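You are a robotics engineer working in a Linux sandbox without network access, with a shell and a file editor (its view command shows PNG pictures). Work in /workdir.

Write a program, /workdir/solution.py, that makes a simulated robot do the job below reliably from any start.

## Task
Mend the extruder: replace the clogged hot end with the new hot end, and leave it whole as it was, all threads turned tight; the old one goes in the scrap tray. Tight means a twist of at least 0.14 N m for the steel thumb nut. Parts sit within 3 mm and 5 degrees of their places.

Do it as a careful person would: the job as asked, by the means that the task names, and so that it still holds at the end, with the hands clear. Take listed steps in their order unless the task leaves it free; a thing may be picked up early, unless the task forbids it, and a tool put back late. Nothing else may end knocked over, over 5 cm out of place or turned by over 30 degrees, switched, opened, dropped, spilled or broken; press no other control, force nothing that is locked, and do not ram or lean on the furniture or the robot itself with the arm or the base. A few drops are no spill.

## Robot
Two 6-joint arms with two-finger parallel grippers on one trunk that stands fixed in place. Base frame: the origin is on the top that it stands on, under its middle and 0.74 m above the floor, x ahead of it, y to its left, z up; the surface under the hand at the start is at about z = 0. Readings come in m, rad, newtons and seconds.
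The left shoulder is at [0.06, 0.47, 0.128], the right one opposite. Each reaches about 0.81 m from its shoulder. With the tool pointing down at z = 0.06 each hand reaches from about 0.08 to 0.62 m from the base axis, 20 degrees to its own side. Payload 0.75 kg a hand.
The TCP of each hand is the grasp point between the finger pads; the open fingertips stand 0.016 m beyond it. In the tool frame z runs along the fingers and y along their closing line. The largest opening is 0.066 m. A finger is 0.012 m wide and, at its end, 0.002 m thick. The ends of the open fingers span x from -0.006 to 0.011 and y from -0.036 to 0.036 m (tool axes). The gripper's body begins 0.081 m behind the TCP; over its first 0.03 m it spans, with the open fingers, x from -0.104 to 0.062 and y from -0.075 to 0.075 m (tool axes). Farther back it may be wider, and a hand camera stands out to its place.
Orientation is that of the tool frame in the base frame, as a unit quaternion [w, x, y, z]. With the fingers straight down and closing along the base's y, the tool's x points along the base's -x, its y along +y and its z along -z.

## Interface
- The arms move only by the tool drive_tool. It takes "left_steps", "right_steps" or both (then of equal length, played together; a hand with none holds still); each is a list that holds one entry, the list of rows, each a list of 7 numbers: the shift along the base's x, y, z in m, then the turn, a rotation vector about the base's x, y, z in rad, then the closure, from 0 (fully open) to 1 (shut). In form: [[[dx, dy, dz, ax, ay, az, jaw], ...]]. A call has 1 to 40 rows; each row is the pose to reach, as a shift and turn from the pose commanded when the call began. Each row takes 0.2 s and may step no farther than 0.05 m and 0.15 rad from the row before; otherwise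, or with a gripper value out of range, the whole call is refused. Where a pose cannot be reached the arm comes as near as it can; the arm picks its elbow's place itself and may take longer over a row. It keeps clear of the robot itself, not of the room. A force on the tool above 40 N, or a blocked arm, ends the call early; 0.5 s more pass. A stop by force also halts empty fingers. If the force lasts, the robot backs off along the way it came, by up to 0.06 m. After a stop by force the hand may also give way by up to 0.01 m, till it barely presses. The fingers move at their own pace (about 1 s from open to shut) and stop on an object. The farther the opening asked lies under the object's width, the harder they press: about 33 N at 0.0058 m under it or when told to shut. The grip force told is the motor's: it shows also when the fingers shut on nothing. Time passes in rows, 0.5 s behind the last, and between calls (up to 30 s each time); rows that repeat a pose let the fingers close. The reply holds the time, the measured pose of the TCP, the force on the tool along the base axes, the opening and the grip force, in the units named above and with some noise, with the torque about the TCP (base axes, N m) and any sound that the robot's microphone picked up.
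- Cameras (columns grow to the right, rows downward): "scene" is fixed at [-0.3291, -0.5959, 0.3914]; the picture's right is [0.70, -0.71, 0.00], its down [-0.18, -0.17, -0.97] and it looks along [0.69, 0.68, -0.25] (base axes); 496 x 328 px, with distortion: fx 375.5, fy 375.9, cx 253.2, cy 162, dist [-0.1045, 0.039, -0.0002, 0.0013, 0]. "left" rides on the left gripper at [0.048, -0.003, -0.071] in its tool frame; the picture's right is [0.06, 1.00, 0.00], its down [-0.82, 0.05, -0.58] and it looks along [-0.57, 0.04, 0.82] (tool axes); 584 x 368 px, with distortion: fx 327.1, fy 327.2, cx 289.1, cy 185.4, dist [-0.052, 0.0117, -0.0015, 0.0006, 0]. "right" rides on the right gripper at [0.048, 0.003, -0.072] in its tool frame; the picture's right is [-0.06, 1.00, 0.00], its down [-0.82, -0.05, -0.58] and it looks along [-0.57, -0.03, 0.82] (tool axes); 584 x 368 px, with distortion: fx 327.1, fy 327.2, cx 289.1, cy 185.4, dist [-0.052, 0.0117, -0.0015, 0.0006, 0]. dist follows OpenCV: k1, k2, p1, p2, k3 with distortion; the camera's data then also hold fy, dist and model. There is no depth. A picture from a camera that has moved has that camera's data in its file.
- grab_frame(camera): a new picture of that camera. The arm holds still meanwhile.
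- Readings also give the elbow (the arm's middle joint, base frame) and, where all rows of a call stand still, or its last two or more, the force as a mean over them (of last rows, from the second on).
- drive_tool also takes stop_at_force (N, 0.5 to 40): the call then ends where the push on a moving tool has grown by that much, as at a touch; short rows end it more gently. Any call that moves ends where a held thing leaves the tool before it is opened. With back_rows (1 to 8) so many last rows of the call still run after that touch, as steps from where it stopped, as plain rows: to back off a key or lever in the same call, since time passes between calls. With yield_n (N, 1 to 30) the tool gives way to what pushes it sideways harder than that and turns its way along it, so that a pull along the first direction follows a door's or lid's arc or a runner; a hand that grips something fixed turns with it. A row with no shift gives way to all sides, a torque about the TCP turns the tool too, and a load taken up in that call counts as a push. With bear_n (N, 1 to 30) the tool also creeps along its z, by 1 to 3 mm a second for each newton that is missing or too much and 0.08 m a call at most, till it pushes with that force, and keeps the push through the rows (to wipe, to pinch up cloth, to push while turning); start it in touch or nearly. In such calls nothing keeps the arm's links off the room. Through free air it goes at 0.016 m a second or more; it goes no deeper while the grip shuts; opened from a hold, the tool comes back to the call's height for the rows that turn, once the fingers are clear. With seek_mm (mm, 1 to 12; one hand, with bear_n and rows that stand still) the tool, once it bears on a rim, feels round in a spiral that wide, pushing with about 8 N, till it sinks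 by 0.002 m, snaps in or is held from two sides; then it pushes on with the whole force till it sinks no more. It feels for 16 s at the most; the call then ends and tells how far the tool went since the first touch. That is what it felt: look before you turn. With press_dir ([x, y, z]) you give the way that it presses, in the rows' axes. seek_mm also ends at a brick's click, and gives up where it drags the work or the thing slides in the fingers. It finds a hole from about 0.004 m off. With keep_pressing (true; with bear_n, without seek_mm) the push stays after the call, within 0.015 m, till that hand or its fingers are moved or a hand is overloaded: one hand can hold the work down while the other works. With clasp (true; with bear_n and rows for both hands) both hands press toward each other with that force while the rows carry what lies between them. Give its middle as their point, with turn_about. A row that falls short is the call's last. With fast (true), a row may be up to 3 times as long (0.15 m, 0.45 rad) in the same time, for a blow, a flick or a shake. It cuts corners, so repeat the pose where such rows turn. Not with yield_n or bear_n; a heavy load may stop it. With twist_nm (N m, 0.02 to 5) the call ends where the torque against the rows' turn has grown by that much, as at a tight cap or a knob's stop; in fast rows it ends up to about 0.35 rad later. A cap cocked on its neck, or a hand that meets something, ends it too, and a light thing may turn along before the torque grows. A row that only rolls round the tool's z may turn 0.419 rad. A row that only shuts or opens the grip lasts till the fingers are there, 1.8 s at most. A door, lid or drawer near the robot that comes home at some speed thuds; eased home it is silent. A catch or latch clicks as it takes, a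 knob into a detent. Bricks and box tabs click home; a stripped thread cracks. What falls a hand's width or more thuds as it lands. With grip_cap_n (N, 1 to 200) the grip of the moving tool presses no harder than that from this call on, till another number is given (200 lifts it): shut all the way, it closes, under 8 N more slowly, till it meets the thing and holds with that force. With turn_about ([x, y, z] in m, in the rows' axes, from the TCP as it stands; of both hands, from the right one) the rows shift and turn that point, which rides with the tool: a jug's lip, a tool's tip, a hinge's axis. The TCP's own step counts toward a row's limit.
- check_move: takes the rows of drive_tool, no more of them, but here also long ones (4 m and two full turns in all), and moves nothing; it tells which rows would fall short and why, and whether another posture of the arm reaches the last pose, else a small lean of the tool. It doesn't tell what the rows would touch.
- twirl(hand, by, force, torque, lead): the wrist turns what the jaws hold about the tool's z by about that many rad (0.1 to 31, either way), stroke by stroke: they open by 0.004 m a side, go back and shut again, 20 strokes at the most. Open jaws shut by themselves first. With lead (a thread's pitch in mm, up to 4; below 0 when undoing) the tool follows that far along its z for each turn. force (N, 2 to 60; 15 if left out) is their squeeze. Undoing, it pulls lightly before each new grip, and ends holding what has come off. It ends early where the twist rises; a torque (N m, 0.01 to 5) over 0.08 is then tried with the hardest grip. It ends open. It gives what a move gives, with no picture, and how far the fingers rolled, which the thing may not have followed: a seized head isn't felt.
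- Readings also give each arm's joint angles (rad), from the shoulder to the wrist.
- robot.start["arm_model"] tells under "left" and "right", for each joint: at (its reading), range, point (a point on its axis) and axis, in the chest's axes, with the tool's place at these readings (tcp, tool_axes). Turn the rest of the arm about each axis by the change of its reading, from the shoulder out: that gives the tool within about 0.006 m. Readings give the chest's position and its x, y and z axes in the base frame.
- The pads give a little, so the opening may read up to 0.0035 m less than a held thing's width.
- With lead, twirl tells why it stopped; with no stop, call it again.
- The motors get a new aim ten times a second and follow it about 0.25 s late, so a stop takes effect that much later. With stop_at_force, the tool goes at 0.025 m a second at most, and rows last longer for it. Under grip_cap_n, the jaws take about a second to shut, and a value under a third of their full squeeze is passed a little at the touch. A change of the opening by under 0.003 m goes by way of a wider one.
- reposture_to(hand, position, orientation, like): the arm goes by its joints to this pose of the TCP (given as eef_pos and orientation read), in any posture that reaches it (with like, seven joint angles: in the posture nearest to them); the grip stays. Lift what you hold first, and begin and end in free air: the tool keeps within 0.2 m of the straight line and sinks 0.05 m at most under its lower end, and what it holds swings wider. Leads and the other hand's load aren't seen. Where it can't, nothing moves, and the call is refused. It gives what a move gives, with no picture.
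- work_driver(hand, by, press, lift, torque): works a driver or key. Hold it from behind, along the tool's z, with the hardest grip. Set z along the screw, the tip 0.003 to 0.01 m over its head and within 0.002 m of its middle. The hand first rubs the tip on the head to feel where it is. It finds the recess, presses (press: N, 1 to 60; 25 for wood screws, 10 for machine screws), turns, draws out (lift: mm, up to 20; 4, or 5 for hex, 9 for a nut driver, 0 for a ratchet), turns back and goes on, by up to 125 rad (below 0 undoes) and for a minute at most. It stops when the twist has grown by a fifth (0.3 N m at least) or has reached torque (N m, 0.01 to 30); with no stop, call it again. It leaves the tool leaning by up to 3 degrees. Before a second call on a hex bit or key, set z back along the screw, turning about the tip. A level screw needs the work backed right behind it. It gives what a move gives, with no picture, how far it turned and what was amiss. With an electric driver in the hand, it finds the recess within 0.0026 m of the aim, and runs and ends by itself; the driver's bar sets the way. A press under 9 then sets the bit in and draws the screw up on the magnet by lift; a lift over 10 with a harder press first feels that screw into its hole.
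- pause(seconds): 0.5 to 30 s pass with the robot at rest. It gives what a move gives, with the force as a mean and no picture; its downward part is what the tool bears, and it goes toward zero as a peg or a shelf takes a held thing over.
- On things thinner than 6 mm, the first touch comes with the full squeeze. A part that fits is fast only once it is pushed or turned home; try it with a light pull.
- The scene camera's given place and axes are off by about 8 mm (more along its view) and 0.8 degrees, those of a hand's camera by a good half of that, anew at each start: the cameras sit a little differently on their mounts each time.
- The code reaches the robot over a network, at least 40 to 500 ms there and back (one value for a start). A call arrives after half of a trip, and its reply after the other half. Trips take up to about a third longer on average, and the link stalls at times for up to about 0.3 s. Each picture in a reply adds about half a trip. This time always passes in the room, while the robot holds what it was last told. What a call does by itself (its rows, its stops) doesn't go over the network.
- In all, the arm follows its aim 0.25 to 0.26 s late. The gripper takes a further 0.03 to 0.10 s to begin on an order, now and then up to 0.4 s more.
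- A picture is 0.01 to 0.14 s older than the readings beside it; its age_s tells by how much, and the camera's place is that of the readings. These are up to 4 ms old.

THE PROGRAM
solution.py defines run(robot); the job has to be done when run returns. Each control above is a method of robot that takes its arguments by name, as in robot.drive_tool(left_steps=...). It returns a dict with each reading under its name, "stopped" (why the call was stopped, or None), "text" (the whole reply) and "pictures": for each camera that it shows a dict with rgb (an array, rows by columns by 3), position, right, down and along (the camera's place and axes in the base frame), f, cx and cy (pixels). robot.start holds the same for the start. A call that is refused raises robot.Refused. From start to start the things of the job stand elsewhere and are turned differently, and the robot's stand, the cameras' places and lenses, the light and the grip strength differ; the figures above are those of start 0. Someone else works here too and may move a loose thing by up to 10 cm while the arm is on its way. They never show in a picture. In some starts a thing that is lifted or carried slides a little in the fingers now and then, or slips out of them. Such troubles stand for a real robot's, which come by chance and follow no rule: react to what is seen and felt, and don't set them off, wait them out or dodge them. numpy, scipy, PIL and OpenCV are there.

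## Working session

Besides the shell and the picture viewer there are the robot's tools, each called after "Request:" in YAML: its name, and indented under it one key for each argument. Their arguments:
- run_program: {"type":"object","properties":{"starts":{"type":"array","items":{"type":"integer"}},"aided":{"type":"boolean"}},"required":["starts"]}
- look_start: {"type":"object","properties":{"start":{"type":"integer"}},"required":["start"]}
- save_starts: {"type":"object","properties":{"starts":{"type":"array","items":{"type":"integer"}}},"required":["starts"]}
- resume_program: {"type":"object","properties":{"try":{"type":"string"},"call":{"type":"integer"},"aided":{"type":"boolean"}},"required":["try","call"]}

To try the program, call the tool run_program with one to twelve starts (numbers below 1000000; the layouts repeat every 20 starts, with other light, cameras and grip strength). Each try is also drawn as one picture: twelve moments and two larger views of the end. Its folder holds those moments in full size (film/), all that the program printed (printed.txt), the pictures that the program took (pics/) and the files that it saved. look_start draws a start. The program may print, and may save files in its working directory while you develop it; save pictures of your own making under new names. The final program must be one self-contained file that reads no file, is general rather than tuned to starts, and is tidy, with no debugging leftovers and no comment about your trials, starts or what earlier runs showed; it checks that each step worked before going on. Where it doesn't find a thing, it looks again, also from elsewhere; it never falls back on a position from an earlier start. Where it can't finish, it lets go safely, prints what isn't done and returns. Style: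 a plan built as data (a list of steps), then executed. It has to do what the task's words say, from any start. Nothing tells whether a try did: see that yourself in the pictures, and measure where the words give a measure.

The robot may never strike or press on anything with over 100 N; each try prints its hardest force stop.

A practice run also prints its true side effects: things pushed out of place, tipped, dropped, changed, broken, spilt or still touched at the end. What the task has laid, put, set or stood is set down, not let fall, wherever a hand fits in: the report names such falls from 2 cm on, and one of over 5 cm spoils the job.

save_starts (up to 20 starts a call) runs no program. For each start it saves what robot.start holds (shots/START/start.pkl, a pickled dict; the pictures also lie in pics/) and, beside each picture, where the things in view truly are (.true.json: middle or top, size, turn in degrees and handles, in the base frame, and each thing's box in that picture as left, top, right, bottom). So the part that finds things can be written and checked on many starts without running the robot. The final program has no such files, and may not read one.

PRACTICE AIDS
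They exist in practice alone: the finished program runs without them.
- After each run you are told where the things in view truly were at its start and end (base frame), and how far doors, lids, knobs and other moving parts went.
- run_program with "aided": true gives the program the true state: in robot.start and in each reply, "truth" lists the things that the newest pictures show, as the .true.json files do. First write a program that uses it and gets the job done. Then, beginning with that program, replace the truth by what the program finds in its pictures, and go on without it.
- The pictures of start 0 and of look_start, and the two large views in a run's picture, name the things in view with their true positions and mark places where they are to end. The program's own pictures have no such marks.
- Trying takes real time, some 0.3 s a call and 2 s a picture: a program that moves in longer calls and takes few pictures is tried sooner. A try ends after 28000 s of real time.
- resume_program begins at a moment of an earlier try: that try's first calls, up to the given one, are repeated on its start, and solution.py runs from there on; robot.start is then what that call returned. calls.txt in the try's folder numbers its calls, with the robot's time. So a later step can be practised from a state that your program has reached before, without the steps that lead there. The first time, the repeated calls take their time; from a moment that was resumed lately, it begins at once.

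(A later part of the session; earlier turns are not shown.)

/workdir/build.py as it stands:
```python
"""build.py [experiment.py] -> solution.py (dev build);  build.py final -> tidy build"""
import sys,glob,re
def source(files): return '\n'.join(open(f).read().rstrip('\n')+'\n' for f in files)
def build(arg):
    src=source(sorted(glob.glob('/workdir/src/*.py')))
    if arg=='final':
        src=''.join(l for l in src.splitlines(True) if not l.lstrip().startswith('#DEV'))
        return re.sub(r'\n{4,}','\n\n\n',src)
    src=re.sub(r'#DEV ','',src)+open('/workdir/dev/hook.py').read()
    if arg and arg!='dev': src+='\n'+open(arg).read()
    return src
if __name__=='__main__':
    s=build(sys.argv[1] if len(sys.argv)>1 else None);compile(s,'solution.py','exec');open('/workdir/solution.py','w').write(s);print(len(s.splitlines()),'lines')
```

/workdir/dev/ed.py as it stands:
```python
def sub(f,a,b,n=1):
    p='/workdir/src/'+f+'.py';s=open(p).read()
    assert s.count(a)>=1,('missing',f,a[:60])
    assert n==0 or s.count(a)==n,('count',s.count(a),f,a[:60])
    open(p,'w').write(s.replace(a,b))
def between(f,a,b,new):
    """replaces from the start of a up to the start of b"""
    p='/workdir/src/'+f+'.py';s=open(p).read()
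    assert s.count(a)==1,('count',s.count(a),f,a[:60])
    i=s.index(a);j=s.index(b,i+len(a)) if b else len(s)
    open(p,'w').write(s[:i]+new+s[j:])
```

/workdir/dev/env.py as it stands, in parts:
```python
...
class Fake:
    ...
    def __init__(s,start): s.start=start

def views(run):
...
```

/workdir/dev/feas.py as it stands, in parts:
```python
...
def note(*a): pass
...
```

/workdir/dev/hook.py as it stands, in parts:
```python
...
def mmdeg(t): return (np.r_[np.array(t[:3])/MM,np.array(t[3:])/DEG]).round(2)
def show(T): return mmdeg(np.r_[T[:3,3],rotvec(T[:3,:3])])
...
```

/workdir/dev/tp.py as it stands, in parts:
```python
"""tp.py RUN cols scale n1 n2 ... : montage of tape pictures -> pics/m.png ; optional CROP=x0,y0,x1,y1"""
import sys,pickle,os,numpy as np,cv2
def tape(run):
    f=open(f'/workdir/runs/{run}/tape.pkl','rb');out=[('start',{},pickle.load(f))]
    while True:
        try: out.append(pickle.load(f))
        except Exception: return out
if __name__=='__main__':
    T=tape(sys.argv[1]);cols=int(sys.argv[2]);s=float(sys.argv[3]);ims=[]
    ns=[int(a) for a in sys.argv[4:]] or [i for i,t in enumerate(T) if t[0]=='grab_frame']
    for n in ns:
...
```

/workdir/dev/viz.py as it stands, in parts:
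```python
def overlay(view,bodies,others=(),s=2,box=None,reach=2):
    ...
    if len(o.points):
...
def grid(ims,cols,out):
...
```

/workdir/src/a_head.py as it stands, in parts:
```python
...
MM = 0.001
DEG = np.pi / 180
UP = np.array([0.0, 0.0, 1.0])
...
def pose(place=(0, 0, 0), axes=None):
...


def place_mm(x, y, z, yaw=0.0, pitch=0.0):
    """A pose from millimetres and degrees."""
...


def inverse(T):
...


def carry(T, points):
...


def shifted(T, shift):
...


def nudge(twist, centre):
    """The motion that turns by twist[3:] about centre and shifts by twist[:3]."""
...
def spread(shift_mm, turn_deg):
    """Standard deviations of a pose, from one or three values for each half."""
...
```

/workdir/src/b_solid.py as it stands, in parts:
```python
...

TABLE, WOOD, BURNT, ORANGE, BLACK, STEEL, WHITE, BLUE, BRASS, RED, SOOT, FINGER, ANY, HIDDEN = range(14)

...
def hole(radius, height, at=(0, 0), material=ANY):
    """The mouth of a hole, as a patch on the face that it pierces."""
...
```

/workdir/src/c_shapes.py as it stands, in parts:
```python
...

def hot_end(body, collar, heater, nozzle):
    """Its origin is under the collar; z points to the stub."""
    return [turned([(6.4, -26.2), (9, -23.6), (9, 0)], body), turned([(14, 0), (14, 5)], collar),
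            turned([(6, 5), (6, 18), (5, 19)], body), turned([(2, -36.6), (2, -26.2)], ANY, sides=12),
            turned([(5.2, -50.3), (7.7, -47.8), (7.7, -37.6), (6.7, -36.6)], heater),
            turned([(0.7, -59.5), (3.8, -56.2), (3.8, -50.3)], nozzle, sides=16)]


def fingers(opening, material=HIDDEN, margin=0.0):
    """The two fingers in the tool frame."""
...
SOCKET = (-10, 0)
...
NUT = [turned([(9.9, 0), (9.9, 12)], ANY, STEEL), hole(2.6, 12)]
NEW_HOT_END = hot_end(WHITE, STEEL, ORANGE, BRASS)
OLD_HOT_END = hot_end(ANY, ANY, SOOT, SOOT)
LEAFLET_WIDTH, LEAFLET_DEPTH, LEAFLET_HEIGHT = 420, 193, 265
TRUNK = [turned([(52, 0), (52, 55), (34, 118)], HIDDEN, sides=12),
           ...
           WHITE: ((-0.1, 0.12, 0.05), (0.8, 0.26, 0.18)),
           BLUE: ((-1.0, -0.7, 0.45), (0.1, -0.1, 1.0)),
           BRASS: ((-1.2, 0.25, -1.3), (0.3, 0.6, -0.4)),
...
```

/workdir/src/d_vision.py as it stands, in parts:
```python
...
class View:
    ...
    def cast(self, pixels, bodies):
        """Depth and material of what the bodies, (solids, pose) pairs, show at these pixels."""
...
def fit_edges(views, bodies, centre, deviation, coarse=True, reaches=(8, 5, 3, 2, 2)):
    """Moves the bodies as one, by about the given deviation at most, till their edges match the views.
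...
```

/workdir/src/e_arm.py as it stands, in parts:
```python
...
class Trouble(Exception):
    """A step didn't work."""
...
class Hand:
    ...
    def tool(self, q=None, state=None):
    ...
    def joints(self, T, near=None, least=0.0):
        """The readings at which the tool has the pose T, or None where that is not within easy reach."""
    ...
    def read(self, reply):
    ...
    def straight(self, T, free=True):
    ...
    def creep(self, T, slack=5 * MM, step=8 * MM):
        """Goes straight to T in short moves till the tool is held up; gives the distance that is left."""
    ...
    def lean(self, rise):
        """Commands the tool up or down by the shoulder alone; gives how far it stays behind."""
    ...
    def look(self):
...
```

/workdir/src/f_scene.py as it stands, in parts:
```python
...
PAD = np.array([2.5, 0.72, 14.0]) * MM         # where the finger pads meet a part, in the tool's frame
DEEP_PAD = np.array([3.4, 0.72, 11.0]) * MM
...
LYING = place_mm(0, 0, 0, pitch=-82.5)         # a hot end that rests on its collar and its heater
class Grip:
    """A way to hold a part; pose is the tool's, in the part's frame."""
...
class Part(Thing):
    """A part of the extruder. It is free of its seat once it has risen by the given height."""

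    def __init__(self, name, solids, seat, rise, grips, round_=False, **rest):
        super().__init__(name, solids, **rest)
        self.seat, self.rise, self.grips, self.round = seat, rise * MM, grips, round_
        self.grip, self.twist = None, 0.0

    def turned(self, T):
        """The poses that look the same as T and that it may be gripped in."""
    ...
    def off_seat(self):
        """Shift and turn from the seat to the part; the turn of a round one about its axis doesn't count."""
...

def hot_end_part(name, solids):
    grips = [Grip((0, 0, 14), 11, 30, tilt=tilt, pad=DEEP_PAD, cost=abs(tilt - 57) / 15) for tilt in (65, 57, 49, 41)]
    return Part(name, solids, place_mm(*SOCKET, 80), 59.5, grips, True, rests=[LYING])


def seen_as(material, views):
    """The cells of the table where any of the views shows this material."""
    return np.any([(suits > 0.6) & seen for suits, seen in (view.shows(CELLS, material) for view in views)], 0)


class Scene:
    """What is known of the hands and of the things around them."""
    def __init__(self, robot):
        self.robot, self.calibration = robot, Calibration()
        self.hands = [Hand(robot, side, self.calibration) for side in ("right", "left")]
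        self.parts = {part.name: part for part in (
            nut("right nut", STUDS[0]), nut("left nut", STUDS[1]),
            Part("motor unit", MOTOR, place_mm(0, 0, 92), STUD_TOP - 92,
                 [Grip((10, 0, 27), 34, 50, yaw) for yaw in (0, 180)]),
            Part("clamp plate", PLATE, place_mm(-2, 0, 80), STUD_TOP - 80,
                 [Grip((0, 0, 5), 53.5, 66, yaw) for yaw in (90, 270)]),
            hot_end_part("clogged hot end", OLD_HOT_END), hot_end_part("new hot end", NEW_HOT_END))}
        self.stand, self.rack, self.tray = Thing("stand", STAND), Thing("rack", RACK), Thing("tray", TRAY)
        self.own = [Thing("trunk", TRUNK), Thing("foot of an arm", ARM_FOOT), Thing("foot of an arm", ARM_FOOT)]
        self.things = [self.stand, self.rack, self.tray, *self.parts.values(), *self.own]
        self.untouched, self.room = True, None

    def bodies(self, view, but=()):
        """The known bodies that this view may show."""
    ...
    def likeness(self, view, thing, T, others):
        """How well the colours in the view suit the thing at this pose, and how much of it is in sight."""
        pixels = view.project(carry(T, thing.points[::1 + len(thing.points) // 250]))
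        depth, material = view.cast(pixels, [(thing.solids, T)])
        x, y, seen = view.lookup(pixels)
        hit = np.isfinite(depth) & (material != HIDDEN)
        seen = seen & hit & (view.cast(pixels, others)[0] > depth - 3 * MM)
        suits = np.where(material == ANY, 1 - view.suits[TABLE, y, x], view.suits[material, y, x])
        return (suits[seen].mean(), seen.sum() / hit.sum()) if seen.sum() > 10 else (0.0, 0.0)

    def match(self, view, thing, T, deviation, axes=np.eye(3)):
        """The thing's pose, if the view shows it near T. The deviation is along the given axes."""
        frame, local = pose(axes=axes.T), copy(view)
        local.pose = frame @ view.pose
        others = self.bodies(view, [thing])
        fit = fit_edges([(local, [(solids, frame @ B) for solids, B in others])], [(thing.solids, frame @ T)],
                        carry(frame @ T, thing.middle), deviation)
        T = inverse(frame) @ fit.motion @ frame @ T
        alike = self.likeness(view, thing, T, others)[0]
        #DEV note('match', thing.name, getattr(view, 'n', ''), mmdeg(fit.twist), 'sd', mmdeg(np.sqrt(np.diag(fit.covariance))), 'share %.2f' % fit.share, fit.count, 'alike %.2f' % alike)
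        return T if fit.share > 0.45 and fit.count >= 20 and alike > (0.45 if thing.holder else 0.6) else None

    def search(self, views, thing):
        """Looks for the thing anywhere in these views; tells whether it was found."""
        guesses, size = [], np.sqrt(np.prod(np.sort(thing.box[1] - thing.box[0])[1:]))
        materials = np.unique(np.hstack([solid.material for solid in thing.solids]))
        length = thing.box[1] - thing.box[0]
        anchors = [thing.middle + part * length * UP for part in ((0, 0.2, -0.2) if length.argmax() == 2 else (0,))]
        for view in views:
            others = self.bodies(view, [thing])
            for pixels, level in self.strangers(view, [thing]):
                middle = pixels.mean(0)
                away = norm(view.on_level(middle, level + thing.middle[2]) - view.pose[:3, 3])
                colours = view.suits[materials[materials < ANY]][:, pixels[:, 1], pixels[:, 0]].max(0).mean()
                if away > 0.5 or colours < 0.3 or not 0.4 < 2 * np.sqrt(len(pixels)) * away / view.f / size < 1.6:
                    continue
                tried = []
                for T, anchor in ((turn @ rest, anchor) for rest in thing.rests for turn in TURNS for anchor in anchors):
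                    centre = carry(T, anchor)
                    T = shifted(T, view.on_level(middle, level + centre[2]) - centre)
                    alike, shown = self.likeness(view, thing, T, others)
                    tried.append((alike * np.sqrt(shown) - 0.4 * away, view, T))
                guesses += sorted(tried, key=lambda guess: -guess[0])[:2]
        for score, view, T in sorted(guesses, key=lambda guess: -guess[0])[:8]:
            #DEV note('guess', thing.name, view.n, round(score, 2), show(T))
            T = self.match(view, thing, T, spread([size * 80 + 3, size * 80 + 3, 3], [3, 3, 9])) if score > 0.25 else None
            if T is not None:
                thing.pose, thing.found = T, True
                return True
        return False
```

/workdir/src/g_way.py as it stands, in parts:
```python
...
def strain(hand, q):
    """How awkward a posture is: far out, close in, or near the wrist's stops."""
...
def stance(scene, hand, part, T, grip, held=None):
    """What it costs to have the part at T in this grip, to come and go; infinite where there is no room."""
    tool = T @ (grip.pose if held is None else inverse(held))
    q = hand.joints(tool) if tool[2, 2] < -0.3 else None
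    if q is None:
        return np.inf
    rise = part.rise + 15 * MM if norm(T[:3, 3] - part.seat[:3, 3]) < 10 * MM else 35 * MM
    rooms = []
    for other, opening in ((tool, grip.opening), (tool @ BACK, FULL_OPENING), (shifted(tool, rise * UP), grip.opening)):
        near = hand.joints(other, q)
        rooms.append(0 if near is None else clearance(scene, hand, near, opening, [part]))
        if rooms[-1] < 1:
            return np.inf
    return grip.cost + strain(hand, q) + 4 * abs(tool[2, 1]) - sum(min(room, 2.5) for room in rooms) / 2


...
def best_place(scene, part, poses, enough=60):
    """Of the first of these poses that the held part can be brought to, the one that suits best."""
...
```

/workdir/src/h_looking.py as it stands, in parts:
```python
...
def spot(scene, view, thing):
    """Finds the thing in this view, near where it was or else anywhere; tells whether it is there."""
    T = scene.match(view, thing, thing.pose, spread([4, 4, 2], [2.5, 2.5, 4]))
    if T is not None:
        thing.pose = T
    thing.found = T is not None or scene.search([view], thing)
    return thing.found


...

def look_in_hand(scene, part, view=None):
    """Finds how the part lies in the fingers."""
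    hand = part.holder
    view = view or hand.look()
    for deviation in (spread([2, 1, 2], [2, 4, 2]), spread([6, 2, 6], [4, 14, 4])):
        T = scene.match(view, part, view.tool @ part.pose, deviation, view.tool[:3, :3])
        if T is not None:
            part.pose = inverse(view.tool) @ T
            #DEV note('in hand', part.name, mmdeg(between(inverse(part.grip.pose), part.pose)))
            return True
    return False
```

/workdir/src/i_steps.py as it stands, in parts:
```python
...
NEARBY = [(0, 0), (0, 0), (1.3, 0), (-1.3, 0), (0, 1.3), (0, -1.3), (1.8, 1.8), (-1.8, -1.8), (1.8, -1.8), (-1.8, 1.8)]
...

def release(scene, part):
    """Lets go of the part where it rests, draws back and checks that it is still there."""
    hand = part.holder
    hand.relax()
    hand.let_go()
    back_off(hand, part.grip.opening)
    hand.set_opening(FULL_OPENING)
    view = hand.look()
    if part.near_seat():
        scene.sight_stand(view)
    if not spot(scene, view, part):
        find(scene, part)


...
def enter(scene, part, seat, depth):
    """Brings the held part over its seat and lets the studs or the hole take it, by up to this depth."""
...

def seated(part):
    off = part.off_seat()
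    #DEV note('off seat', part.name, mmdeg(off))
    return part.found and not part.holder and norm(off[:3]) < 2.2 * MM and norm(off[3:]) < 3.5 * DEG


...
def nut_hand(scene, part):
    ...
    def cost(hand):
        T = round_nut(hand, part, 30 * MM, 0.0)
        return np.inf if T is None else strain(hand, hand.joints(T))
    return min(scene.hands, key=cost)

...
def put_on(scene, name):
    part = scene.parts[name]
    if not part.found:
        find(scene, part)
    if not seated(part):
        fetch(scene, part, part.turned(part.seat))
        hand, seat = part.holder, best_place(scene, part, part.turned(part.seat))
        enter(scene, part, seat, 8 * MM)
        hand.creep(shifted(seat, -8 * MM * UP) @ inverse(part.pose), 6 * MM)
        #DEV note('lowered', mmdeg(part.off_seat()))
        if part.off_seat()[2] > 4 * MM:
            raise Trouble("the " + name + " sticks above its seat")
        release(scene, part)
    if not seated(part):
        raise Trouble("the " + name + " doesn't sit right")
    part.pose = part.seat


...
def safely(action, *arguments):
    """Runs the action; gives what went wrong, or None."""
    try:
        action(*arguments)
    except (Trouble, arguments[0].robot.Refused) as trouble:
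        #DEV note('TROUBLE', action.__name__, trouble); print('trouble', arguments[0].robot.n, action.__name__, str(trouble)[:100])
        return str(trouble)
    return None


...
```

```bash
cd /workdir; grep "in hand" runs/017_start12/log.txt | head -2; awk '/===== put in the new/,0' runs/017_start10/log.txt | grep "match\|in hand\|TROUBLE\|stand\|enter\|lowered" | cut -c1-170 | sed -n 6,50p;  awk '/enter new/,/#516/' runs/017_start10/log.txt | cut -c1-150
```

```text
in hand right nut [-1.85 -0.22 -0.99 -0.11  0.09  0.03]
match new hot end 359 [-0.93  0.45 -0.21 -0.46 -0.32  0.47] sd [0.22 0.26 0.78 1.5  2.2  0.45] share 0.69 79 alike 0.88
match new hot end 362 [-0.6   0.82  0.    0.59  0.17  0.04] sd [0.37 0.83 0.59 1.18 1.99 0.5 ] share 0.70 84 alike 0.84
match new hot end 381 [-1.21  0.09 -0.78 -0.08  0.1  -0.15] sd [1.05 0.67 1.22 1.85 0.97 1.64] share 0.36 16 alike 0.67
match new hot end 381 [-0.66  1.49 -1.38  0.72 -1.58  1.44] sd [1.6  0.4  1.67 2.97 0.57 2.  ] share 0.63 32 alike 0.64
in hand new hot end [-0.98  0.04 -2.17  1.4  -1.86  1.27]
stand right [-2.14 -1.63  2.66 -0.28  0.31  0.21] sd [0.98 1.26 2.25 0.61 0.64 0.44] 0.94 88
match new hot end 384 [-0.02  0.08  0.01 -0.09 -0.14 -0.2 ] sd [1.39 0.56 1.45 1.84 0.84 1.61] share 0.37 19 alike 0.70
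match new hot end 384 [-0.12  0.26  0.12 -0.28 -0.15 -0.67] sd [3.96 0.49 4.15 3.28 0.85 2.36] share 0.36 19 alike 0.70
match new hot end 389 [ 0.03  0.09 -0.    0.01 -0.03  0.02] sd [1.32 0.46 1.38 1.79 0.54 1.46] share 0.46 24 alike 0.77
in hand new hot end [-0.94  0.13 -2.16  1.4  -1.89  1.28]
match new hot end 401 [ 6.53  0.85  4.19 -0.    2.17 -0.76] sd [1.3  0.41 0.9  2.42 1.34 0.91] share 0.44 51 alike 0.90
match new hot end 401 [-2.53 -0.05 -1.27  0.09 -0.77  1.21] sd [0.92 0.19 0.59 2.75 0.44 0.54] share 0.63 71 alike 0.89
TROUBLE put_on the new hot end doesn't lie right in the fingers
match new hot end 404 [-0.24 -0.11 -0.08  0.13 -0.04 -0.13] sd [0.82 0.2  0.55 2.34 0.44 0.5 ] share 0.64 75 alike 0.89
match new hot end 422 [-0.08  0.05 -0.2  -0.07 -0.07 -0.08] sd [1.2  0.36 1.31 1.69 0.38 1.29] share 0.78 31 alike 0.76
in hand new hot end [-0.42 -0.08 -0.08  0.07  0.26  0.16]
stand right [ 1.05  0.7  -1.29  0.12  0.28  0.09] sd [0.33 0.4  1.14 0.7  0.27 0.32] 0.99 86
match new hot end 425 [1.18 0.03 1.07 0.17 1.51 0.22] sd [1.34 0.48 1.48 1.71 0.56 1.44] share 0.40 17 alike 0.73
match new hot end 425 [ 3.75 -0.12  2.71  0.09 -5.22 -0.03] sd [2.75 0.35 3.54 3.42 1.13 1.94] share 0.25 20 alike 0.44
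match new hot end 429 [-0.06  0.07  0.06 -0.03  0.09 -0.12] sd [1.14 0.36 1.26 1.71 0.36 1.29] share 0.74 29 alike 0.75
in hand new hot end [-0.5  -0.05 -0.05  0.03  0.35  0.04]
match new hot end 440 [ 3.29 -0.8   2.69  0.05 -0.68 -0.28] sd [0.93 0.19 0.6  2.33 0.48 0.47] share 0.67 76 alike 0.88
TROUBLE put_on the new hot end doesn't lie right in the fingers
match new hot end 443 [-0.55  0.38  0.26  0.07 -0.07 -0.  ] sd [0.83 0.18 0.55 2.34 0.43 0.47] share 0.63 72 alike 0.88
match new hot end 458 [-0.52  0.19 -0.49  0.26 -1.92  0.29] sd [1.31 0.37 1.42 1.69 0.49 1.38] share 0.45 25 alike 0.73
match new hot end 458 [  0.24   0.33  -1.49  -0.2  -15.28  -0.88] sd [3.8  0.45 4.04 3.74 2.63 1.57] share 0.22 17 alike 0.52
stand right [ 0.44  0.01 -0.35  0.15  0.25  0.01] sd [0.37 0.32 1.21 0.78 0.29 0.27] 1.0 81
match new hot end 461 [ 0.9   0.07  0.8  -0.2   0.21 -0.22] sd [1.35 0.43 1.47 1.69 0.46 1.36] share 0.33 16 alike 0.72
match new hot end 461 [ 2.89  0.22  2.18 -0.12 -4.95 -0.65] sd [3.42 0.33 4.33 3.4  1.3  1.97] share 0.28 20 alike 0.48
match new hot end 466 [-0.33  0.23 -0.3   0.07 -1.19 -0.03] sd [1.36 0.52 1.45 1.73 0.43 1.5 ] share 0.47 24 alike 0.75
in hand new hot end [-0.1   0.12 -0.58 -0.2  -0.92  0.52]
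match new hot end 478 [11.56 -0.21  2.31 -0.1   2.67 -0.28] sd [1.5  0.44 0.96 2.44 1.04 0.97] share 0.42 43 alike 0.88
match new hot end 478 [-3.31 -0.19 -0.52 -0.07 -1.   -0.02] sd [0.99 0.19 0.62 2.73 0.45 0.53] share 0.70 77 alike 0.90
TROUBLE put_on the new hot end doesn't lie right in the fingers
match new hot end 481 [-0.33  0.06  0.07  0.11  0.02 -0.09] sd [0.84 0.17 0.55 2.34 0.43 0.45] share 0.68 79 alike 0.90
match new hot end 498 [-0.22  0.23 -0.14 -0.02  0.38 -0.03] sd [1.18 0.38 1.31 1.75 0.48 1.41] share 0.62 25 alike 0.73
in hand new hot end [ 0.13 -0.15  0.83  0.54  0.54 -0.37]
stand right [ 0.07 -0.04 -0.11 -0.04  0.05  0.13] sd [0.31 0.37 1.02 0.66 0.26 0.31] 0.94 97
match new hot end 501 [-0.08 -0.13 -0.09  0.14 -0.53  0.17] sd [0.98 0.43 1.3  1.74 0.74 1.34] share 0.48 23 alike 0.69
in hand new hot end [ 0.15 -0.21  0.9   0.68  0.01 -0.2 ]
stand right [-0.06  0.1   0.22  0.12  0.02  0.08] sd [0.31 0.36 1.01 0.61 0.24 0.29] 1.0 84
match new hot end 504 [ 0.28  0.16  0.26  0.   -1.44  0.03] sd [1.34 0.52 1.48 1.77 0.58 1.5 ] share 0.48 27 alike 0.68
in hand new hot end [ 0.7  -0.04  1.59  0.68 -1.43 -0.16]
enter new hot end (0, 0) [ 0.06  0.39 50.76 -0.91 -0.08  0.  ]
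lowered [ 0.39 -0.31 20.14  0.24 -0.18  0.  ]
enter new hot end (0, 0) [ 0.06  0.39 50.76 -0.91 -0.08  0.  ]
 #510 1157s drive r 4  F [0.7, 1.4, -0.4] Tz 0.18 w 0.0109 32.9  
   creep [ 0.16 -0.   -0.16 -0.17  0.21  0.08]
 #511 1159s drive r 4  F [-0.5, 1.1, -0.3] Tz 0.04 w 0.0109 32.9  
   creep [ 0.75  0.26  0.13 -0.27  0.09 -0.12]
 #512 1160s drive r 4  F [-1.1, 3.2, -0.7] Tz -0.23 w 0.0109 32.4  
   creep [-0.66 -0.26  0.64 -0.3   0.07  0.  ]
 #513 1162s drive r 4  F [0.9, 2.6, -0.9] Tz 0.03 w 0.0109 32.8  
   creep [-0.77  0.69 -0.67 -0.38  0.11 -0.3 ]
 #514 1164s drive r 4  F [-0.8, -0.6, 1.3] Tz -0.12 w 0.0109 32.5  
   creep [-0.33  0.66 -6.02 -0.58  0.15 -0.15]
lowered [ 0.39 -0.31 20.14  0.24 -0.18  0.  ]
TROUBLE put_on the new hot end sticks above its seat
 #515 1164s drive r 1  F [0.0, 2.8, -1.0] Tz 0.08 w 0.0109 33.2  
 #516 1166s drive r 4  F [1.6, 0.6, -1.2] Tz 0.12 w 0.0109 33.3  
```

```bash
cd /workdir && cat > dev/inhand.py <<'EOF'
exec(open('/workdir/dev/env.py').read())
def crop(v): return (255,105,360,290)
ims=[]
for run,n,name,tilt in (('017_start10',381,'new hot end',None),('017_start10',384,'new hot end',None),('017_start10',425,'new hot end',None),('017_start10',504,'new hot end',None),('015_start0',379,'new hot end',None),('014_start0',274,'clogged hot end',None)):
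    get,ns=views(run);v=get(n);sc=Scene(Fake(tape(run)[0][2]));p=sc.parts[name]
    best=max(((sc.likeness(v,p,v.tool@inverse(g.pose),[(fingers(v.opening,margin=1.5),v.tool)])[0],i) for i,g in enumerate(p.grips)));g=p.grips[best[1]]
    print(best);ims.append(overlay(v,[(p.solids,v.tool@inverse(g.pose))],[(fingers(v.opening,margin=1.5),v.tool)],s=4,box=(265,120,345,290)))
grid(ims,6,'pics/m.png')
EOF
OMP_NUM_THREADS=1 python dev/inhand.py
```

```text
(np.float32(0.62438196), 2)
(np.float32(0.6670072), 2)
(np.float32(0.73636293), 2)
(np.float32(0.7413012), 2)
(np.float32(0.57713425), 2)
(np.float32(0.976946), 1)
```

View /workdir/pics/m.png

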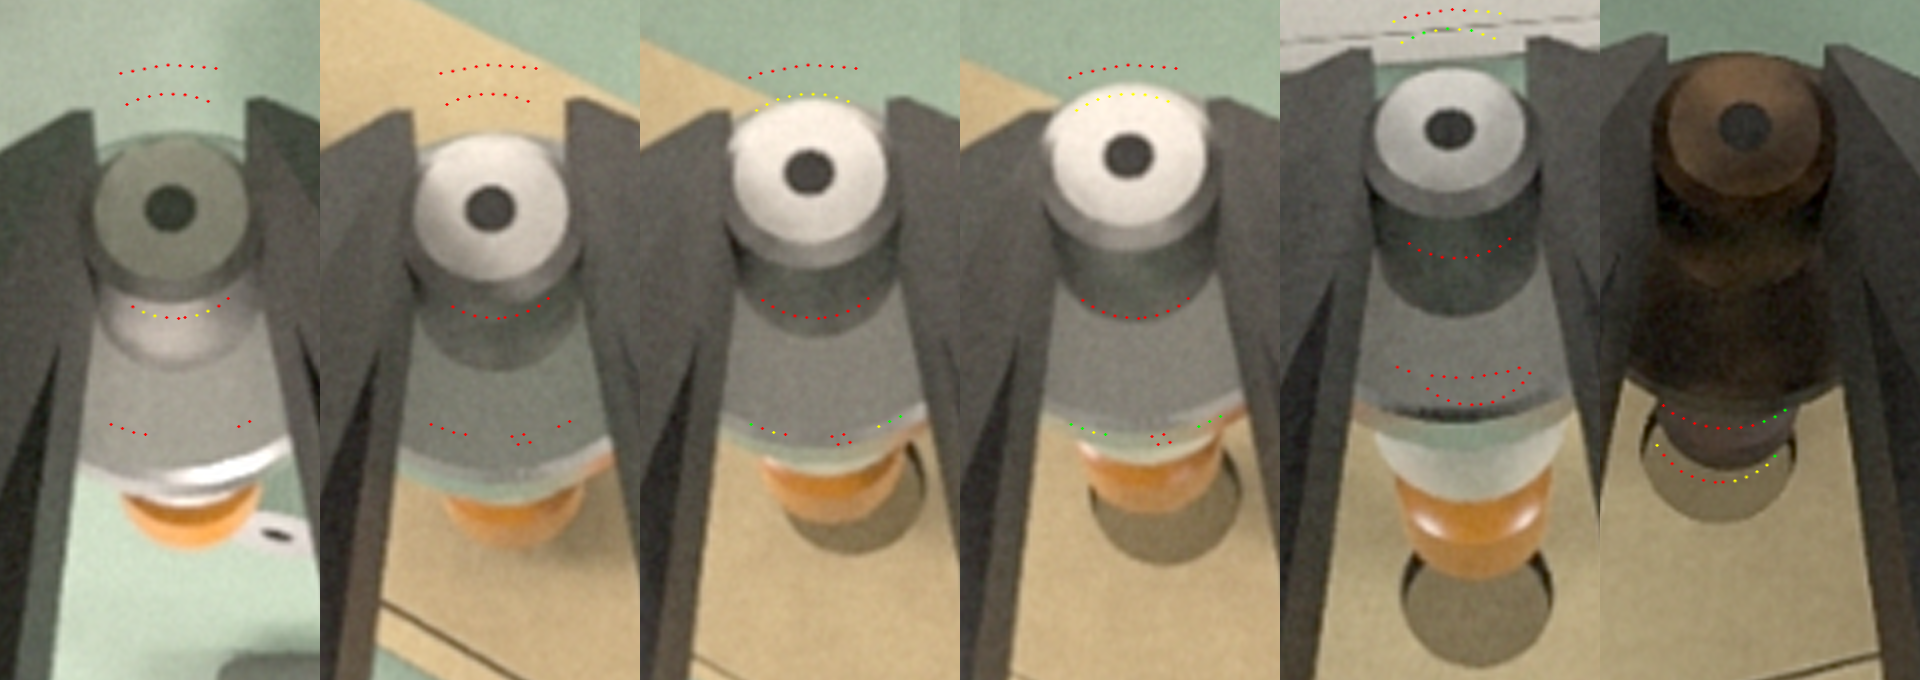

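```bash
cd /workdir && OMP_NUM_THREADS=1 python - <<'EOF'
exec(open('/workdir/dev/env.py').read())
for run,n,pts in (('017_start10',381,[(150,180),(170,208),(170,330),(170,420),(190,535)]),('017_start10',384,[(180,180),(170,208),(170,330),(170,420),(190,525)]),('017_start10',425,[(180,130),(170,172),(170,300),(170,380),(190,505)]),('015_start0',379,[(190,100),(170,130),(170,270),(170,350),(190,550)]),('014_start0',274,[(180,90),(146,125),(150,220),(150,350),(120,440)])):
    v=views(run)[0](n);print(n,[v.tint[120+y//4,265+x//4].round(2).tolist() for x,y in pts].__repr__().replace('00000',' ')[:0],*[v.tint[120+y//4,265+x//4] for x,y in pts])
EOF
```

```text
381  [-0.38  0.11 -0.01] [-1.4  -0.   -0.02] [0.09 0.19 0.1 ] [-0.12  0.15  0.06] [-0.03  0.57 -0.55]
384  [0.2  0.19 0.12] [-1.16  0.18  0.12] [-0.97  0.14  0.03] [-0.48  0.13  0.07] [-0.51  0.61 -0.64]
425  [0.42 0.19 0.11] [-1.16  0.19  0.12] [-0.9   0.14  0.07] [-0.42  0.17  0.07] [-0.41  0.53 -0.4 ]
379  [0.37 0.19 0.1 ] [-1.3   0.19  0.13] [-0.97  0.1   0.  ] [-0.4   0.19  0.06] [-0.42  0.62 -0.68]
274  [-0.77  0.45 -0.14] [-1.34  0.19  0.08] [-1.89  0.37 -0.2 ] [-1.8   0.38 -0.16] [-1.03  0.42 -0.01]
```

```bash
cd /workdir && python - <<'EOF'
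import sys;sys.path.insert(0,'dev')
from ed import *
sub('b_solid','TABLE, WOOD, BURNT, ORANGE, BLACK, STEEL, WHITE, BLUE, BRASS, RED, SOOT, FINGER, ANY, HIDDEN = range(14)','TABLE, WOOD, BURNT, ORANGE, BLACK, STEEL, WHITE, PALE, BORE, BLUE, BRASS, RED, SOOT, FINGER, ANY, HIDDEN = range(16)')
sub('c_shapes','def hot_end(body, collar, heater, nozzle):','def hot_end(top, body, collar, heater, nozzle):')
sub('c_shapes','(5, 19)], body), turned','(5, 19)], body, top), turned')
sub('c_shapes','''NEW_HOT_END = hot_end(WHITE, STEEL, ORANGE, BRASS)
OLD_HOT_END = hot_end(ANY, ANY, SOOT, SOOT)
''','''NEW_HOT_END = hot_end(WHITE, WHITE, STEEL, ORANGE, BRASS) + [hole(1.7, 19, material=BORE)]
SHADED_HOT_END = hot_end(PALE, ANY, ANY, ORANGE, BRASS) + [hole(1.7, 19, material=BORE)]
OLD_HOT_END = hot_end(SOOT, SOOT, SOOT, SOOT, SOOT)
''')
sub('c_shapes','''           BLUE: ((''','''           PALE: ((-0.65, 0.09, -0.03), (0.8, 0.26, 0.2)),
           BORE: ((-2.2, -0.05, -0.05), (-0.9, 0.25, 0.2)),
           BLUE: ((''')
sub('f_scene','''    def __init__(self, name, solids, seat, rise, grips, round_=False, **rest):
        super().__init__(name, solids, **rest)
''','''    def __init__(self, name, solids, seat, rise, grips, round_=False, in_hand=None, **rest):
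        super().__init__(name, solids, **rest)
        self.in_hand = in_hand or solids
''')
between('f_scene','def hot_end_part','def seen_as','''def hot_end_part(name, solids, in_hand=None):
    grips = [Grip((0, 0, 14), 11, 30, tilt=tilt, pad=DEEP_PAD, cost=abs(tilt - 60) / 10) for tilt in (65, 57, 49)]
    return Part(name, solids, place_mm(*SOCKET, 80), 59.5, grips, True, in_hand, rests=[LYING])


''')
sub('f_scene','hot_end_part("new hot end", NEW_HOT_END)','hot_end_part("new hot end", NEW_HOT_END, SHADED_HOT_END)')
sub('f_scene','depth, material = view.cast(pixels, [(thing.solids, T)])','depth, material = view.cast(pixels, [(thing.in_hand if thing.holder else thing.solids, T)])')
between('f_scene','    def match(self','        T = inverse(frame) @ fit.motion','''    def match(self, view, thing, T, deviation):
        """The thing's pose, if the view shows it near T. For a held one the deviation is about the pads, in tool axes."""
        frame, solids, centre = np.eye(4), thing.solids, carry(T, thing.middle)
        if thing.holder:
            frame, solids, centre = inverse(view.tool), thing.in_hand, PAD
        local, others = copy(view), self.bodies(view, [thing])
        local.pose = frame @ view.pose
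        fit = fit_edges([(local, [(body, frame @ B) for body, B in others])], [(solids, frame @ T)], centre, deviation)
''')
sub('h_looking','''    for deviation in (spread([2, 1, 2], [2, 4, 2]), spread([6, 2, 6], [4, 14, 4])):
        T = scene.match(view, part, view.tool @ part.pose, deviation, view.tool[:3, :3])
''','''    for deviation in (spread([2, 1, 2], [2, 4, 2]), spread([5, 1.5, 5], [4, 14, 4])):
        T = scene.match(view, part, view.tool @ part.pose, deviation)
''')
sub('g_way','''    tool = T @ (grip.pose if held is None else inverse(held))
''','''    tool = T @ grip.pose if held is None else shifted(T @ inverse(held), 3 * MM * UP)
''')
sub('i_steps','''        return np.inf if T is None else strain(hand, hand.joints(T))
''','''        q = None if T is None else hand.joints(T)
        return np.inf if q is None else strain(hand, q)
''')
EOF
cat > dev/inhand.py <<'EOF'
exec(open('/workdir/dev/env.py').read())
ims=[]
for run,n,name,tilt in [('017_start10',n,'new hot end',2) for n in (381,384,422,425,461,504)]+[('015_start0',379,'new hot end',1),('014_start0',274,'clogged hot end',1),('014_start0',282,'clogged hot end',1)]:
    get,ns=views(run);v=get(n);sc=Scene(Fake(tape(run)[0][2]));p=sc.parts[name];h=v.hand=sc.hands[0]
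    p.holder,p.grip,p.found=h,p.grips[tilt],True;p.pose=inverse(p.grip.pose);look_in_hand(sc,p,v)
    ims.append(overlay(v,[(p.in_hand,v.tool@p.pose)],[(fingers(v.opening,margin=1.5),v.tool)],s=2,box=(265,120,345,290)))
grid(ims,9,'pics/m.png')
EOF
OMP_NUM_THREADS=1 python dev/inhand.py | cut -c1-170;  grep "best grip new" runs/017_start10/log.txt | tail -1;  grep "best grip new" runs/015_start0/log.txt | tail -1
```

```text
match new hot end 381 [-1.47  0.01 -0.98  0.01  1.27 -0.02] sd [0.69 0.29 1.34 1.93 3.41 1.94] share 0.79 31 alike 0.87
in hand new hot end [-1.33  0.02 -0.77  0.01  1.27 -0.02]
match new hot end 384 [-2.02  0.02 -0.54 -0.    0.29 -0.  ] sd [0.76 0.29 1.43 1.94 3.39 1.96] share 0.95 35 alike 0.81
in hand new hot end [-1.99  0.02 -0.49 -0.    0.29 -0.  ]
match new hot end 422 [-0.78  0.02  0.24  0.16 -5.62  0.2 ] sd [0.79 0.15 1.36 1.63 0.45 1.22] share 0.77 46 alike 0.81
in hand new hot end [-1.34 -0.03 -0.74  0.16 -5.62  0.2 ]
match new hot end 425 [-0.27  0.04  0.77  0.01 -0.99  0.04] sd [0.67 0.28 1.25 1.9  1.64 1.9 ] share 0.70 37 alike 0.88
in hand new hot end [-0.37  0.03  0.6   0.01 -0.99  0.04]
match new hot end 461 [-0.79  0.1  -1.25 -0.21 -5.44 -0.31] sd [0.67 0.15 1.07 1.64 0.4  1.23] share 0.74 46 alike 0.87
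in hand new hot end [-1.34  0.17 -2.2  -0.21 -5.44 -0.31]
match new hot end 504 [ 0.58  0.02  1.16  0.02 -1.76  0.01] sd [0.69 0.28 1.29 1.91 1.42 1.91] share 0.65 36 alike 0.83
in hand new hot end [ 0.4   0.02  0.86  0.02 -1.76  0.01]
match new hot end 379 [-2.6  -0.12 -1.41  0.13 -7.94  0.27] sd [0.61 0.15 1.03 1.79 0.56 0.86] share 0.94 60 alike 0.84
in hand new hot end [-3.14 -0.19 -2.95  0.13 -7.94  0.27]
match clogged hot end 274 [-1.51 -0.   -1.04 -0.03 -2.82 -0.08] sd [0.82 0.5  1.77 1.75 0.74 1.1 ] share 0.81 21 alike 0.99
in hand clogged hot end [-1.72  0.01 -1.58 -0.03 -2.82 -0.08]
match clogged hot end 282 [ 0.08  0.11  0.09 -0.18  1.03 -0.31] sd [1.24 0.88 1.82 1.75 1.16 1.3 ] share 0.50 12 alike 0.96
match clogged hot end 282 [-1.32  0.11 -1.05 -0.2   2.88 -0.32] sd [2.92 1.38 3.5  3.3  0.86 2.48] share 0.61 14 alike 0.98
best grip new hot end -5.49 right [-108.89 -216.7    26.03    0.    153.5    -0.1 ] 9
best grip new hot end -2.95 right [-153.09 -171.94   27.13 -142.58   90.04   22.83] 1
```

View /workdir/pics/m.png

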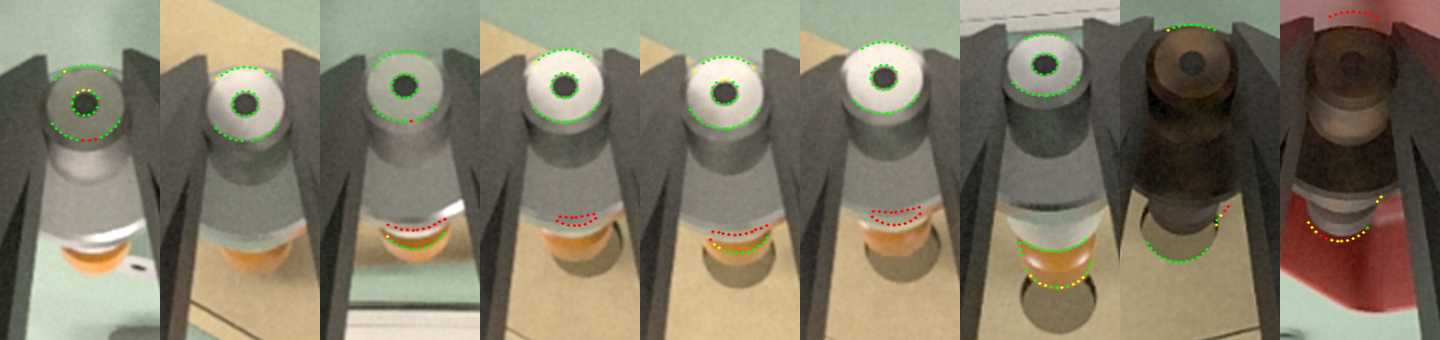

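```bash
cd /workdir && python - <<'EOF'
import sys;sys.path.insert(0,'dev')
from ed import *
sub('f_scene','''"""The thing's pose, if the view shows it near T. For a held one the deviation is about the pads, in tool axes."""''',
'''"""How many edge points show the thing near T (0 if it isn't there), and its pose.

        For a held part the deviation is about the pads, along the tool's axes.
        """''')
sub('f_scene','''        return T if fit.share > 0.45 and fit.count >= 20 and alike > (0.45 if thing.holder else 0.6) else None
''','''        return fit.count * (fit.share > 0.45 and fit.count >= 20 and alike > (0.45 if thing.holder else 0.6)), T
''')
between('f_scene','''        for score, view, T in sorted(guesses''','''                thing.pose, thing.found = T, True''','''        for score, view, T in sorted((guess for guess in guesses if guess[0] > 0.25), key=lambda guess: -guess[0])[:8]:
            #DEV note('guess', thing.name, view.n, round(score, 2), show(T))
            count, T = self.match(view, thing, T, spread([size * 80 + 3, size * 80 + 3, 3], [3, 3, 9]))
            if count:
''')
sub('h_looking','''    T = scene.match(view, thing, thing.pose, spread([4, 4, 2], [2.5, 2.5, 4]))
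    if T is not None:
        thing.pose = T
    thing.found = T is not None or scene.search([view], thing)
''','''    count, T = scene.match(view, thing, thing.pose, spread([4, 4, 2], [2.5, 2.5, 4]))
    if count:
        thing.pose = T
    thing.found = count > 0 or scene.search([view], thing)
''')
between('h_looking','def look_in_hand',None,'''def look_in_hand(scene, part, view=None):
    """Finds how the part lies in the fingers, where it may have slid or swung; tells whether it was seen."""
    view, best = view or part.holder.look(), (0, None)
    for swings, shift in (((0, -7, 7), 2), ((0, -15, 15, -30, 30), 5)):
        for swing in swings:
            T = view.tool @ nudge(np.array([0, 0, 0, 0, swing * DEG, 0]), PAD) @ part.pose
            count, T = scene.match(view, part, T, spread([shift, 1, shift], [2, 2 * shift, 2]))
            if count > 1.15 * best[0]:
                best = count, T
        if best[0]:
            part.pose = inverse(view.tool) @ best[1]
            #DEV note('in hand', part.name, mmdeg(between(inverse(part.grip.pose), part.pose)))
            return True
    return False
''')
sub('i_steps','''def seated(part):''','''def press_home(part, seat):
    """Lowers the held part along the studs or into the hole, and eases it sideways wherever it sticks."""
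    hand, height = part.holder, np.inf
    for shift in NEARBY[1:] * 2:
        T = shifted(seat, np.r_[1.5 * np.array(shift), -9] * MM) @ inverse(part.pose)
        if part.off_seat()[2] > height - 4 * MM:
            hand.lean(3 * MM)
            hand.straight(pose([T[0, 3], T[1, 3], hand.tool()[2, 3]], T[:3, :3]), free=False)
        height = part.off_seat()[2]
        hand.creep(T, 9 * MM, 5 * MM)
        #DEV note('lowered', shift, mmdeg(part.off_seat()))
        if part.off_seat()[2] < 3.5 * MM:
            return
        height = part.off_seat()[2]
    raise Trouble("the " + part.name + " sticks above its seat")


def seated(part):''')
sub('i_steps','''        if part.off_seat()[2] > height - 4 * MM:
            hand.lean(3 * MM)
            hand.straight(pose([T[0, 3], T[1, 3], hand.tool()[2, 3]], T[:3, :3]), free=False)
        height = part.off_seat()[2]
        hand.creep''','''        if shift != (0, 0):
            hand.straight(pose([T[0, 3], T[1, 3], hand.tool()[2, 3] + MM], T[:3, :3]), free=False)
        hand.creep''')
sub('i_steps','''            return
        height = part.off_seat()[2]
    raise Trouble("the " + part.name + " sticks above''','''            return
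    raise Trouble("the " + part.name + " sticks above''')
sub('i_steps','    hand, height = part.holder, np.inf\n','    hand = part.holder\n')
between('i_steps','''        hand, seat = part.holder, best_place(scene, part, part.turned(part.seat))''','''        release(scene, part)
    if not seated''','''        seat = best_place(scene, part, part.turned(part.seat))
        enter(scene, part, seat, 8 * MM)
        press_home(part, seat)
''')
sub('i_steps','''    except (Trouble, arguments[0].robot.Refused) as trouble:
''','''    except (Trouble, arguments[0].robot.Refused) as trouble:
''')
EOF
sed -i "s/,2) for n in/,1) for n in/; s/379,'new hot end',1/379,'new hot end',0/" dev/inhand.py; OMP_NUM_THREADS=1 python dev/inhand.py | grep "in hand"; python build.py dev
```

```text
in hand new hot end [-2.39 -0.13 -1.6   0.27 -0.29  0.29]
in hand new hot end [-2.44 -0.05 -1.52  0.08 -0.22  0.13]
in hand new hot end [-0.84 -0.02  0.62  0.13 -0.01  0.19]
in hand new hot end [-0.26 -0.03 -0.13  0.2   0.35  0.23]
in hand new hot end [-1.29  0.01 -0.38  0.02  0.15  0.01]
in hand new hot end [ 0.74 -0.04  0.27  0.2   0.3   0.28]
in hand new hot end [-2.48 -0.25 -0.91  0.13 -0.38  0.42]
in hand clogged hot end [-1.72  0.01 -1.58 -0.03 -2.82 -0.08]
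1922 lines
```

Request:
run_program:
  starts: [4,10,12]

```text
start 4: the program ran to its end; ended at 2267 s after 1242 calls; force stops 0; side effects: none; picture: runs/018_start4/film.png
truly, at the start (base frame, m): new hot end middle [0.121, 0.032, 0.011], turned 64.0 degrees; clamp plate middle [0.248, 0.01, 0.086], turned -90.0 degrees; motor unit middle [0.25, 0.01, 0.117], turned -90.0 degrees; steel thumb nut middle [0.252, 0.062, 0.104], turned -90.0 degrees; steel thumb nut middle [0.252, -0.042, 0.104], turned -90.0 degrees; clogged hot end middle [0.24, 0.01, 0.06], turned -90.0 degrees; scrap tray middle [0.237, 0.282, 0.018], turned -94.0 degrees; extruder leaflet middle [0.508, -0.059, 0.133], turned -92.0 degrees
truly, at the end (base frame, m): new hot end middle [0.24, 0.01, 0.06], turned 63.0 degrees; clamp plate middle [0.247, 0.01, 0.086], turned -90.0 degrees; motor unit middle [0.25, 0.01, 0.117], turned -90.0 degrees; steel thumb nut middle [0.252, 0.062, 0.104], turned 97.0 degrees; steel thumb nut middle [0.252, -0.042, 0.104], turned 78.0 degrees; clogged hot end middle [0.221, 0.281, 0.015], turned -28.0 degrees; scrap top [0.236, 0.279, 0.004], turned -93.0 degrees; scrap tray middle [0.236, 0.279, 0.018], turned -93.0 degrees; yellow filament spool middle [0.55, -0.49, 0.03], turned -65.0 degrees
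trouble 442 put_on no hand can get at the new hot end
trouble 652 put_on the clamp plate doesn't find its seat
trouble 766 put_on the clamp plate doesn't find its seat
The extruder is mended.

start 10: the program ran to its end; ended at 1710 s after 819 calls; force stops 0; side effects: none; picture: runs/018_start10/film.png
truly, at the start (base frame, m): new hot end middle [0.126, -0.01, 0.011], turned 66.0 degrees; clamp plate middle [0.248, 0.01, 0.086], turned -90.0 degrees; motor unit middle [0.25, 0.01, 0.117], turned -90.0 degrees; steel thumb nut middle [0.252, 0.062, 0.104], turned -90.0 degrees; steel thumb nut middle [0.252, -0.042, 0.104], turned -90.0 degrees; clogged hot end middle [0.24, 0.01, 0.06], turned -90.0 degrees; scrap top [0.229, 0.179, 0.004], turned -90.0 degrees; scrap tray middle [0.229, 0.179, 0.018], turned -90.0 degrees; extruder leaflet middle [0.491, -0.065, 0.133], turned -101.0 degrees
truly, at the end (base frame, m): new hot end middle [0.24, 0.01, 0.06], turned 93.0 degrees; clamp plate middle [0.247, 0.011, 0.086], turned -90.0 degrees; motor unit middle [0.249, 0.011, 0.117], turned -90.0 degrees; steel thumb nut middle [0.252, 0.062, 0.104], turned 111.0 degrees; steel thumb nut middle [0.252, -0.042, 0.104], turned -180.0 degrees; clogged hot end middle [0.21, 0.174, 0.015], turned -25.0 degrees; scrap top [0.229, 0.177, 0.004], turned -90.0 degrees; scrap tray middle [0.229, 0.177, 0.018], turned -90.0 degrees; yellow filament spool middle [0.55, -0.49, 0.03], turned -65.0 degrees
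trouble 645 put_on_nut the right nut is not tight
The extruder is mended.

start 12: the program ran to its end; ended at 916 s after 440 calls; force stops 0; side effects: none; picture: runs/018_start12/film.png
truly, at the start (base frame, m): new hot end middle [0.135, 0.001, 0.011], turned 160.0 degrees; clamp plate middle [0.248, 0.06, 0.086], turned -90.0 degrees; motor unit middle [0.25, 0.06, 0.117], turned -90.0 degrees; steel thumb nut middle [0.252, 0.112, 0.104], turned -90.0 degrees; steel thumb nut middle [0.252, 0.008, 0.104], turned -90.0 degrees; clogged hot end middle [0.24, 0.06, 0.06], turned -90.0 degrees; scrap top [0.213, 0.258, 0.004], turned -104.0 degrees; extruder leaflet middle [0.525, -0.06, 0.133], turned -101.0 degrees; scrap tray middle [0.213, 0.258, 0.018], turned -104.0 degrees
truly, at the end (base frame, m): new hot end middle [0.362, 0.12, 0.011], turned 179.0 degrees; clamp plate middle [0.418, 0.334, 0.006], turned -60.0 degrees; motor unit middle [-0.07, 0.16, 0.025], turned -90.0 degrees; steel thumb nut middle [0.333, 0.234, 0.006], turned -71.0 degrees; clogged hot end middle [0.209, 0.226, 0.015], turned -12.0 degrees; scrap top [0.215, 0.251, 0.004], turned -104.0 degrees; scrap tray middle [0.215, 0.251, 0.018], turned -104.0 degrees; yellow filament spool middle [0.55, -0.44, 0.03], turned -65.0 degrees
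trouble 296 scrap the fingers haven't got the clogged hot end
trouble 385 put_on the new hot end doesn't lie right in the fingers
trouble 399 put_on the fingers haven't got the new hot end
trouble 418 put_on the fingers haven't got the new hot end
trouble 436 put_on the fingers haven't got the new hot end
Stopped, because the fingers haven't got the new hot end. Not done: put in the new hot end; put on the clamp plate; put on the motor unit; screw on the right nut; screw on the left nut; take the hands away.
```

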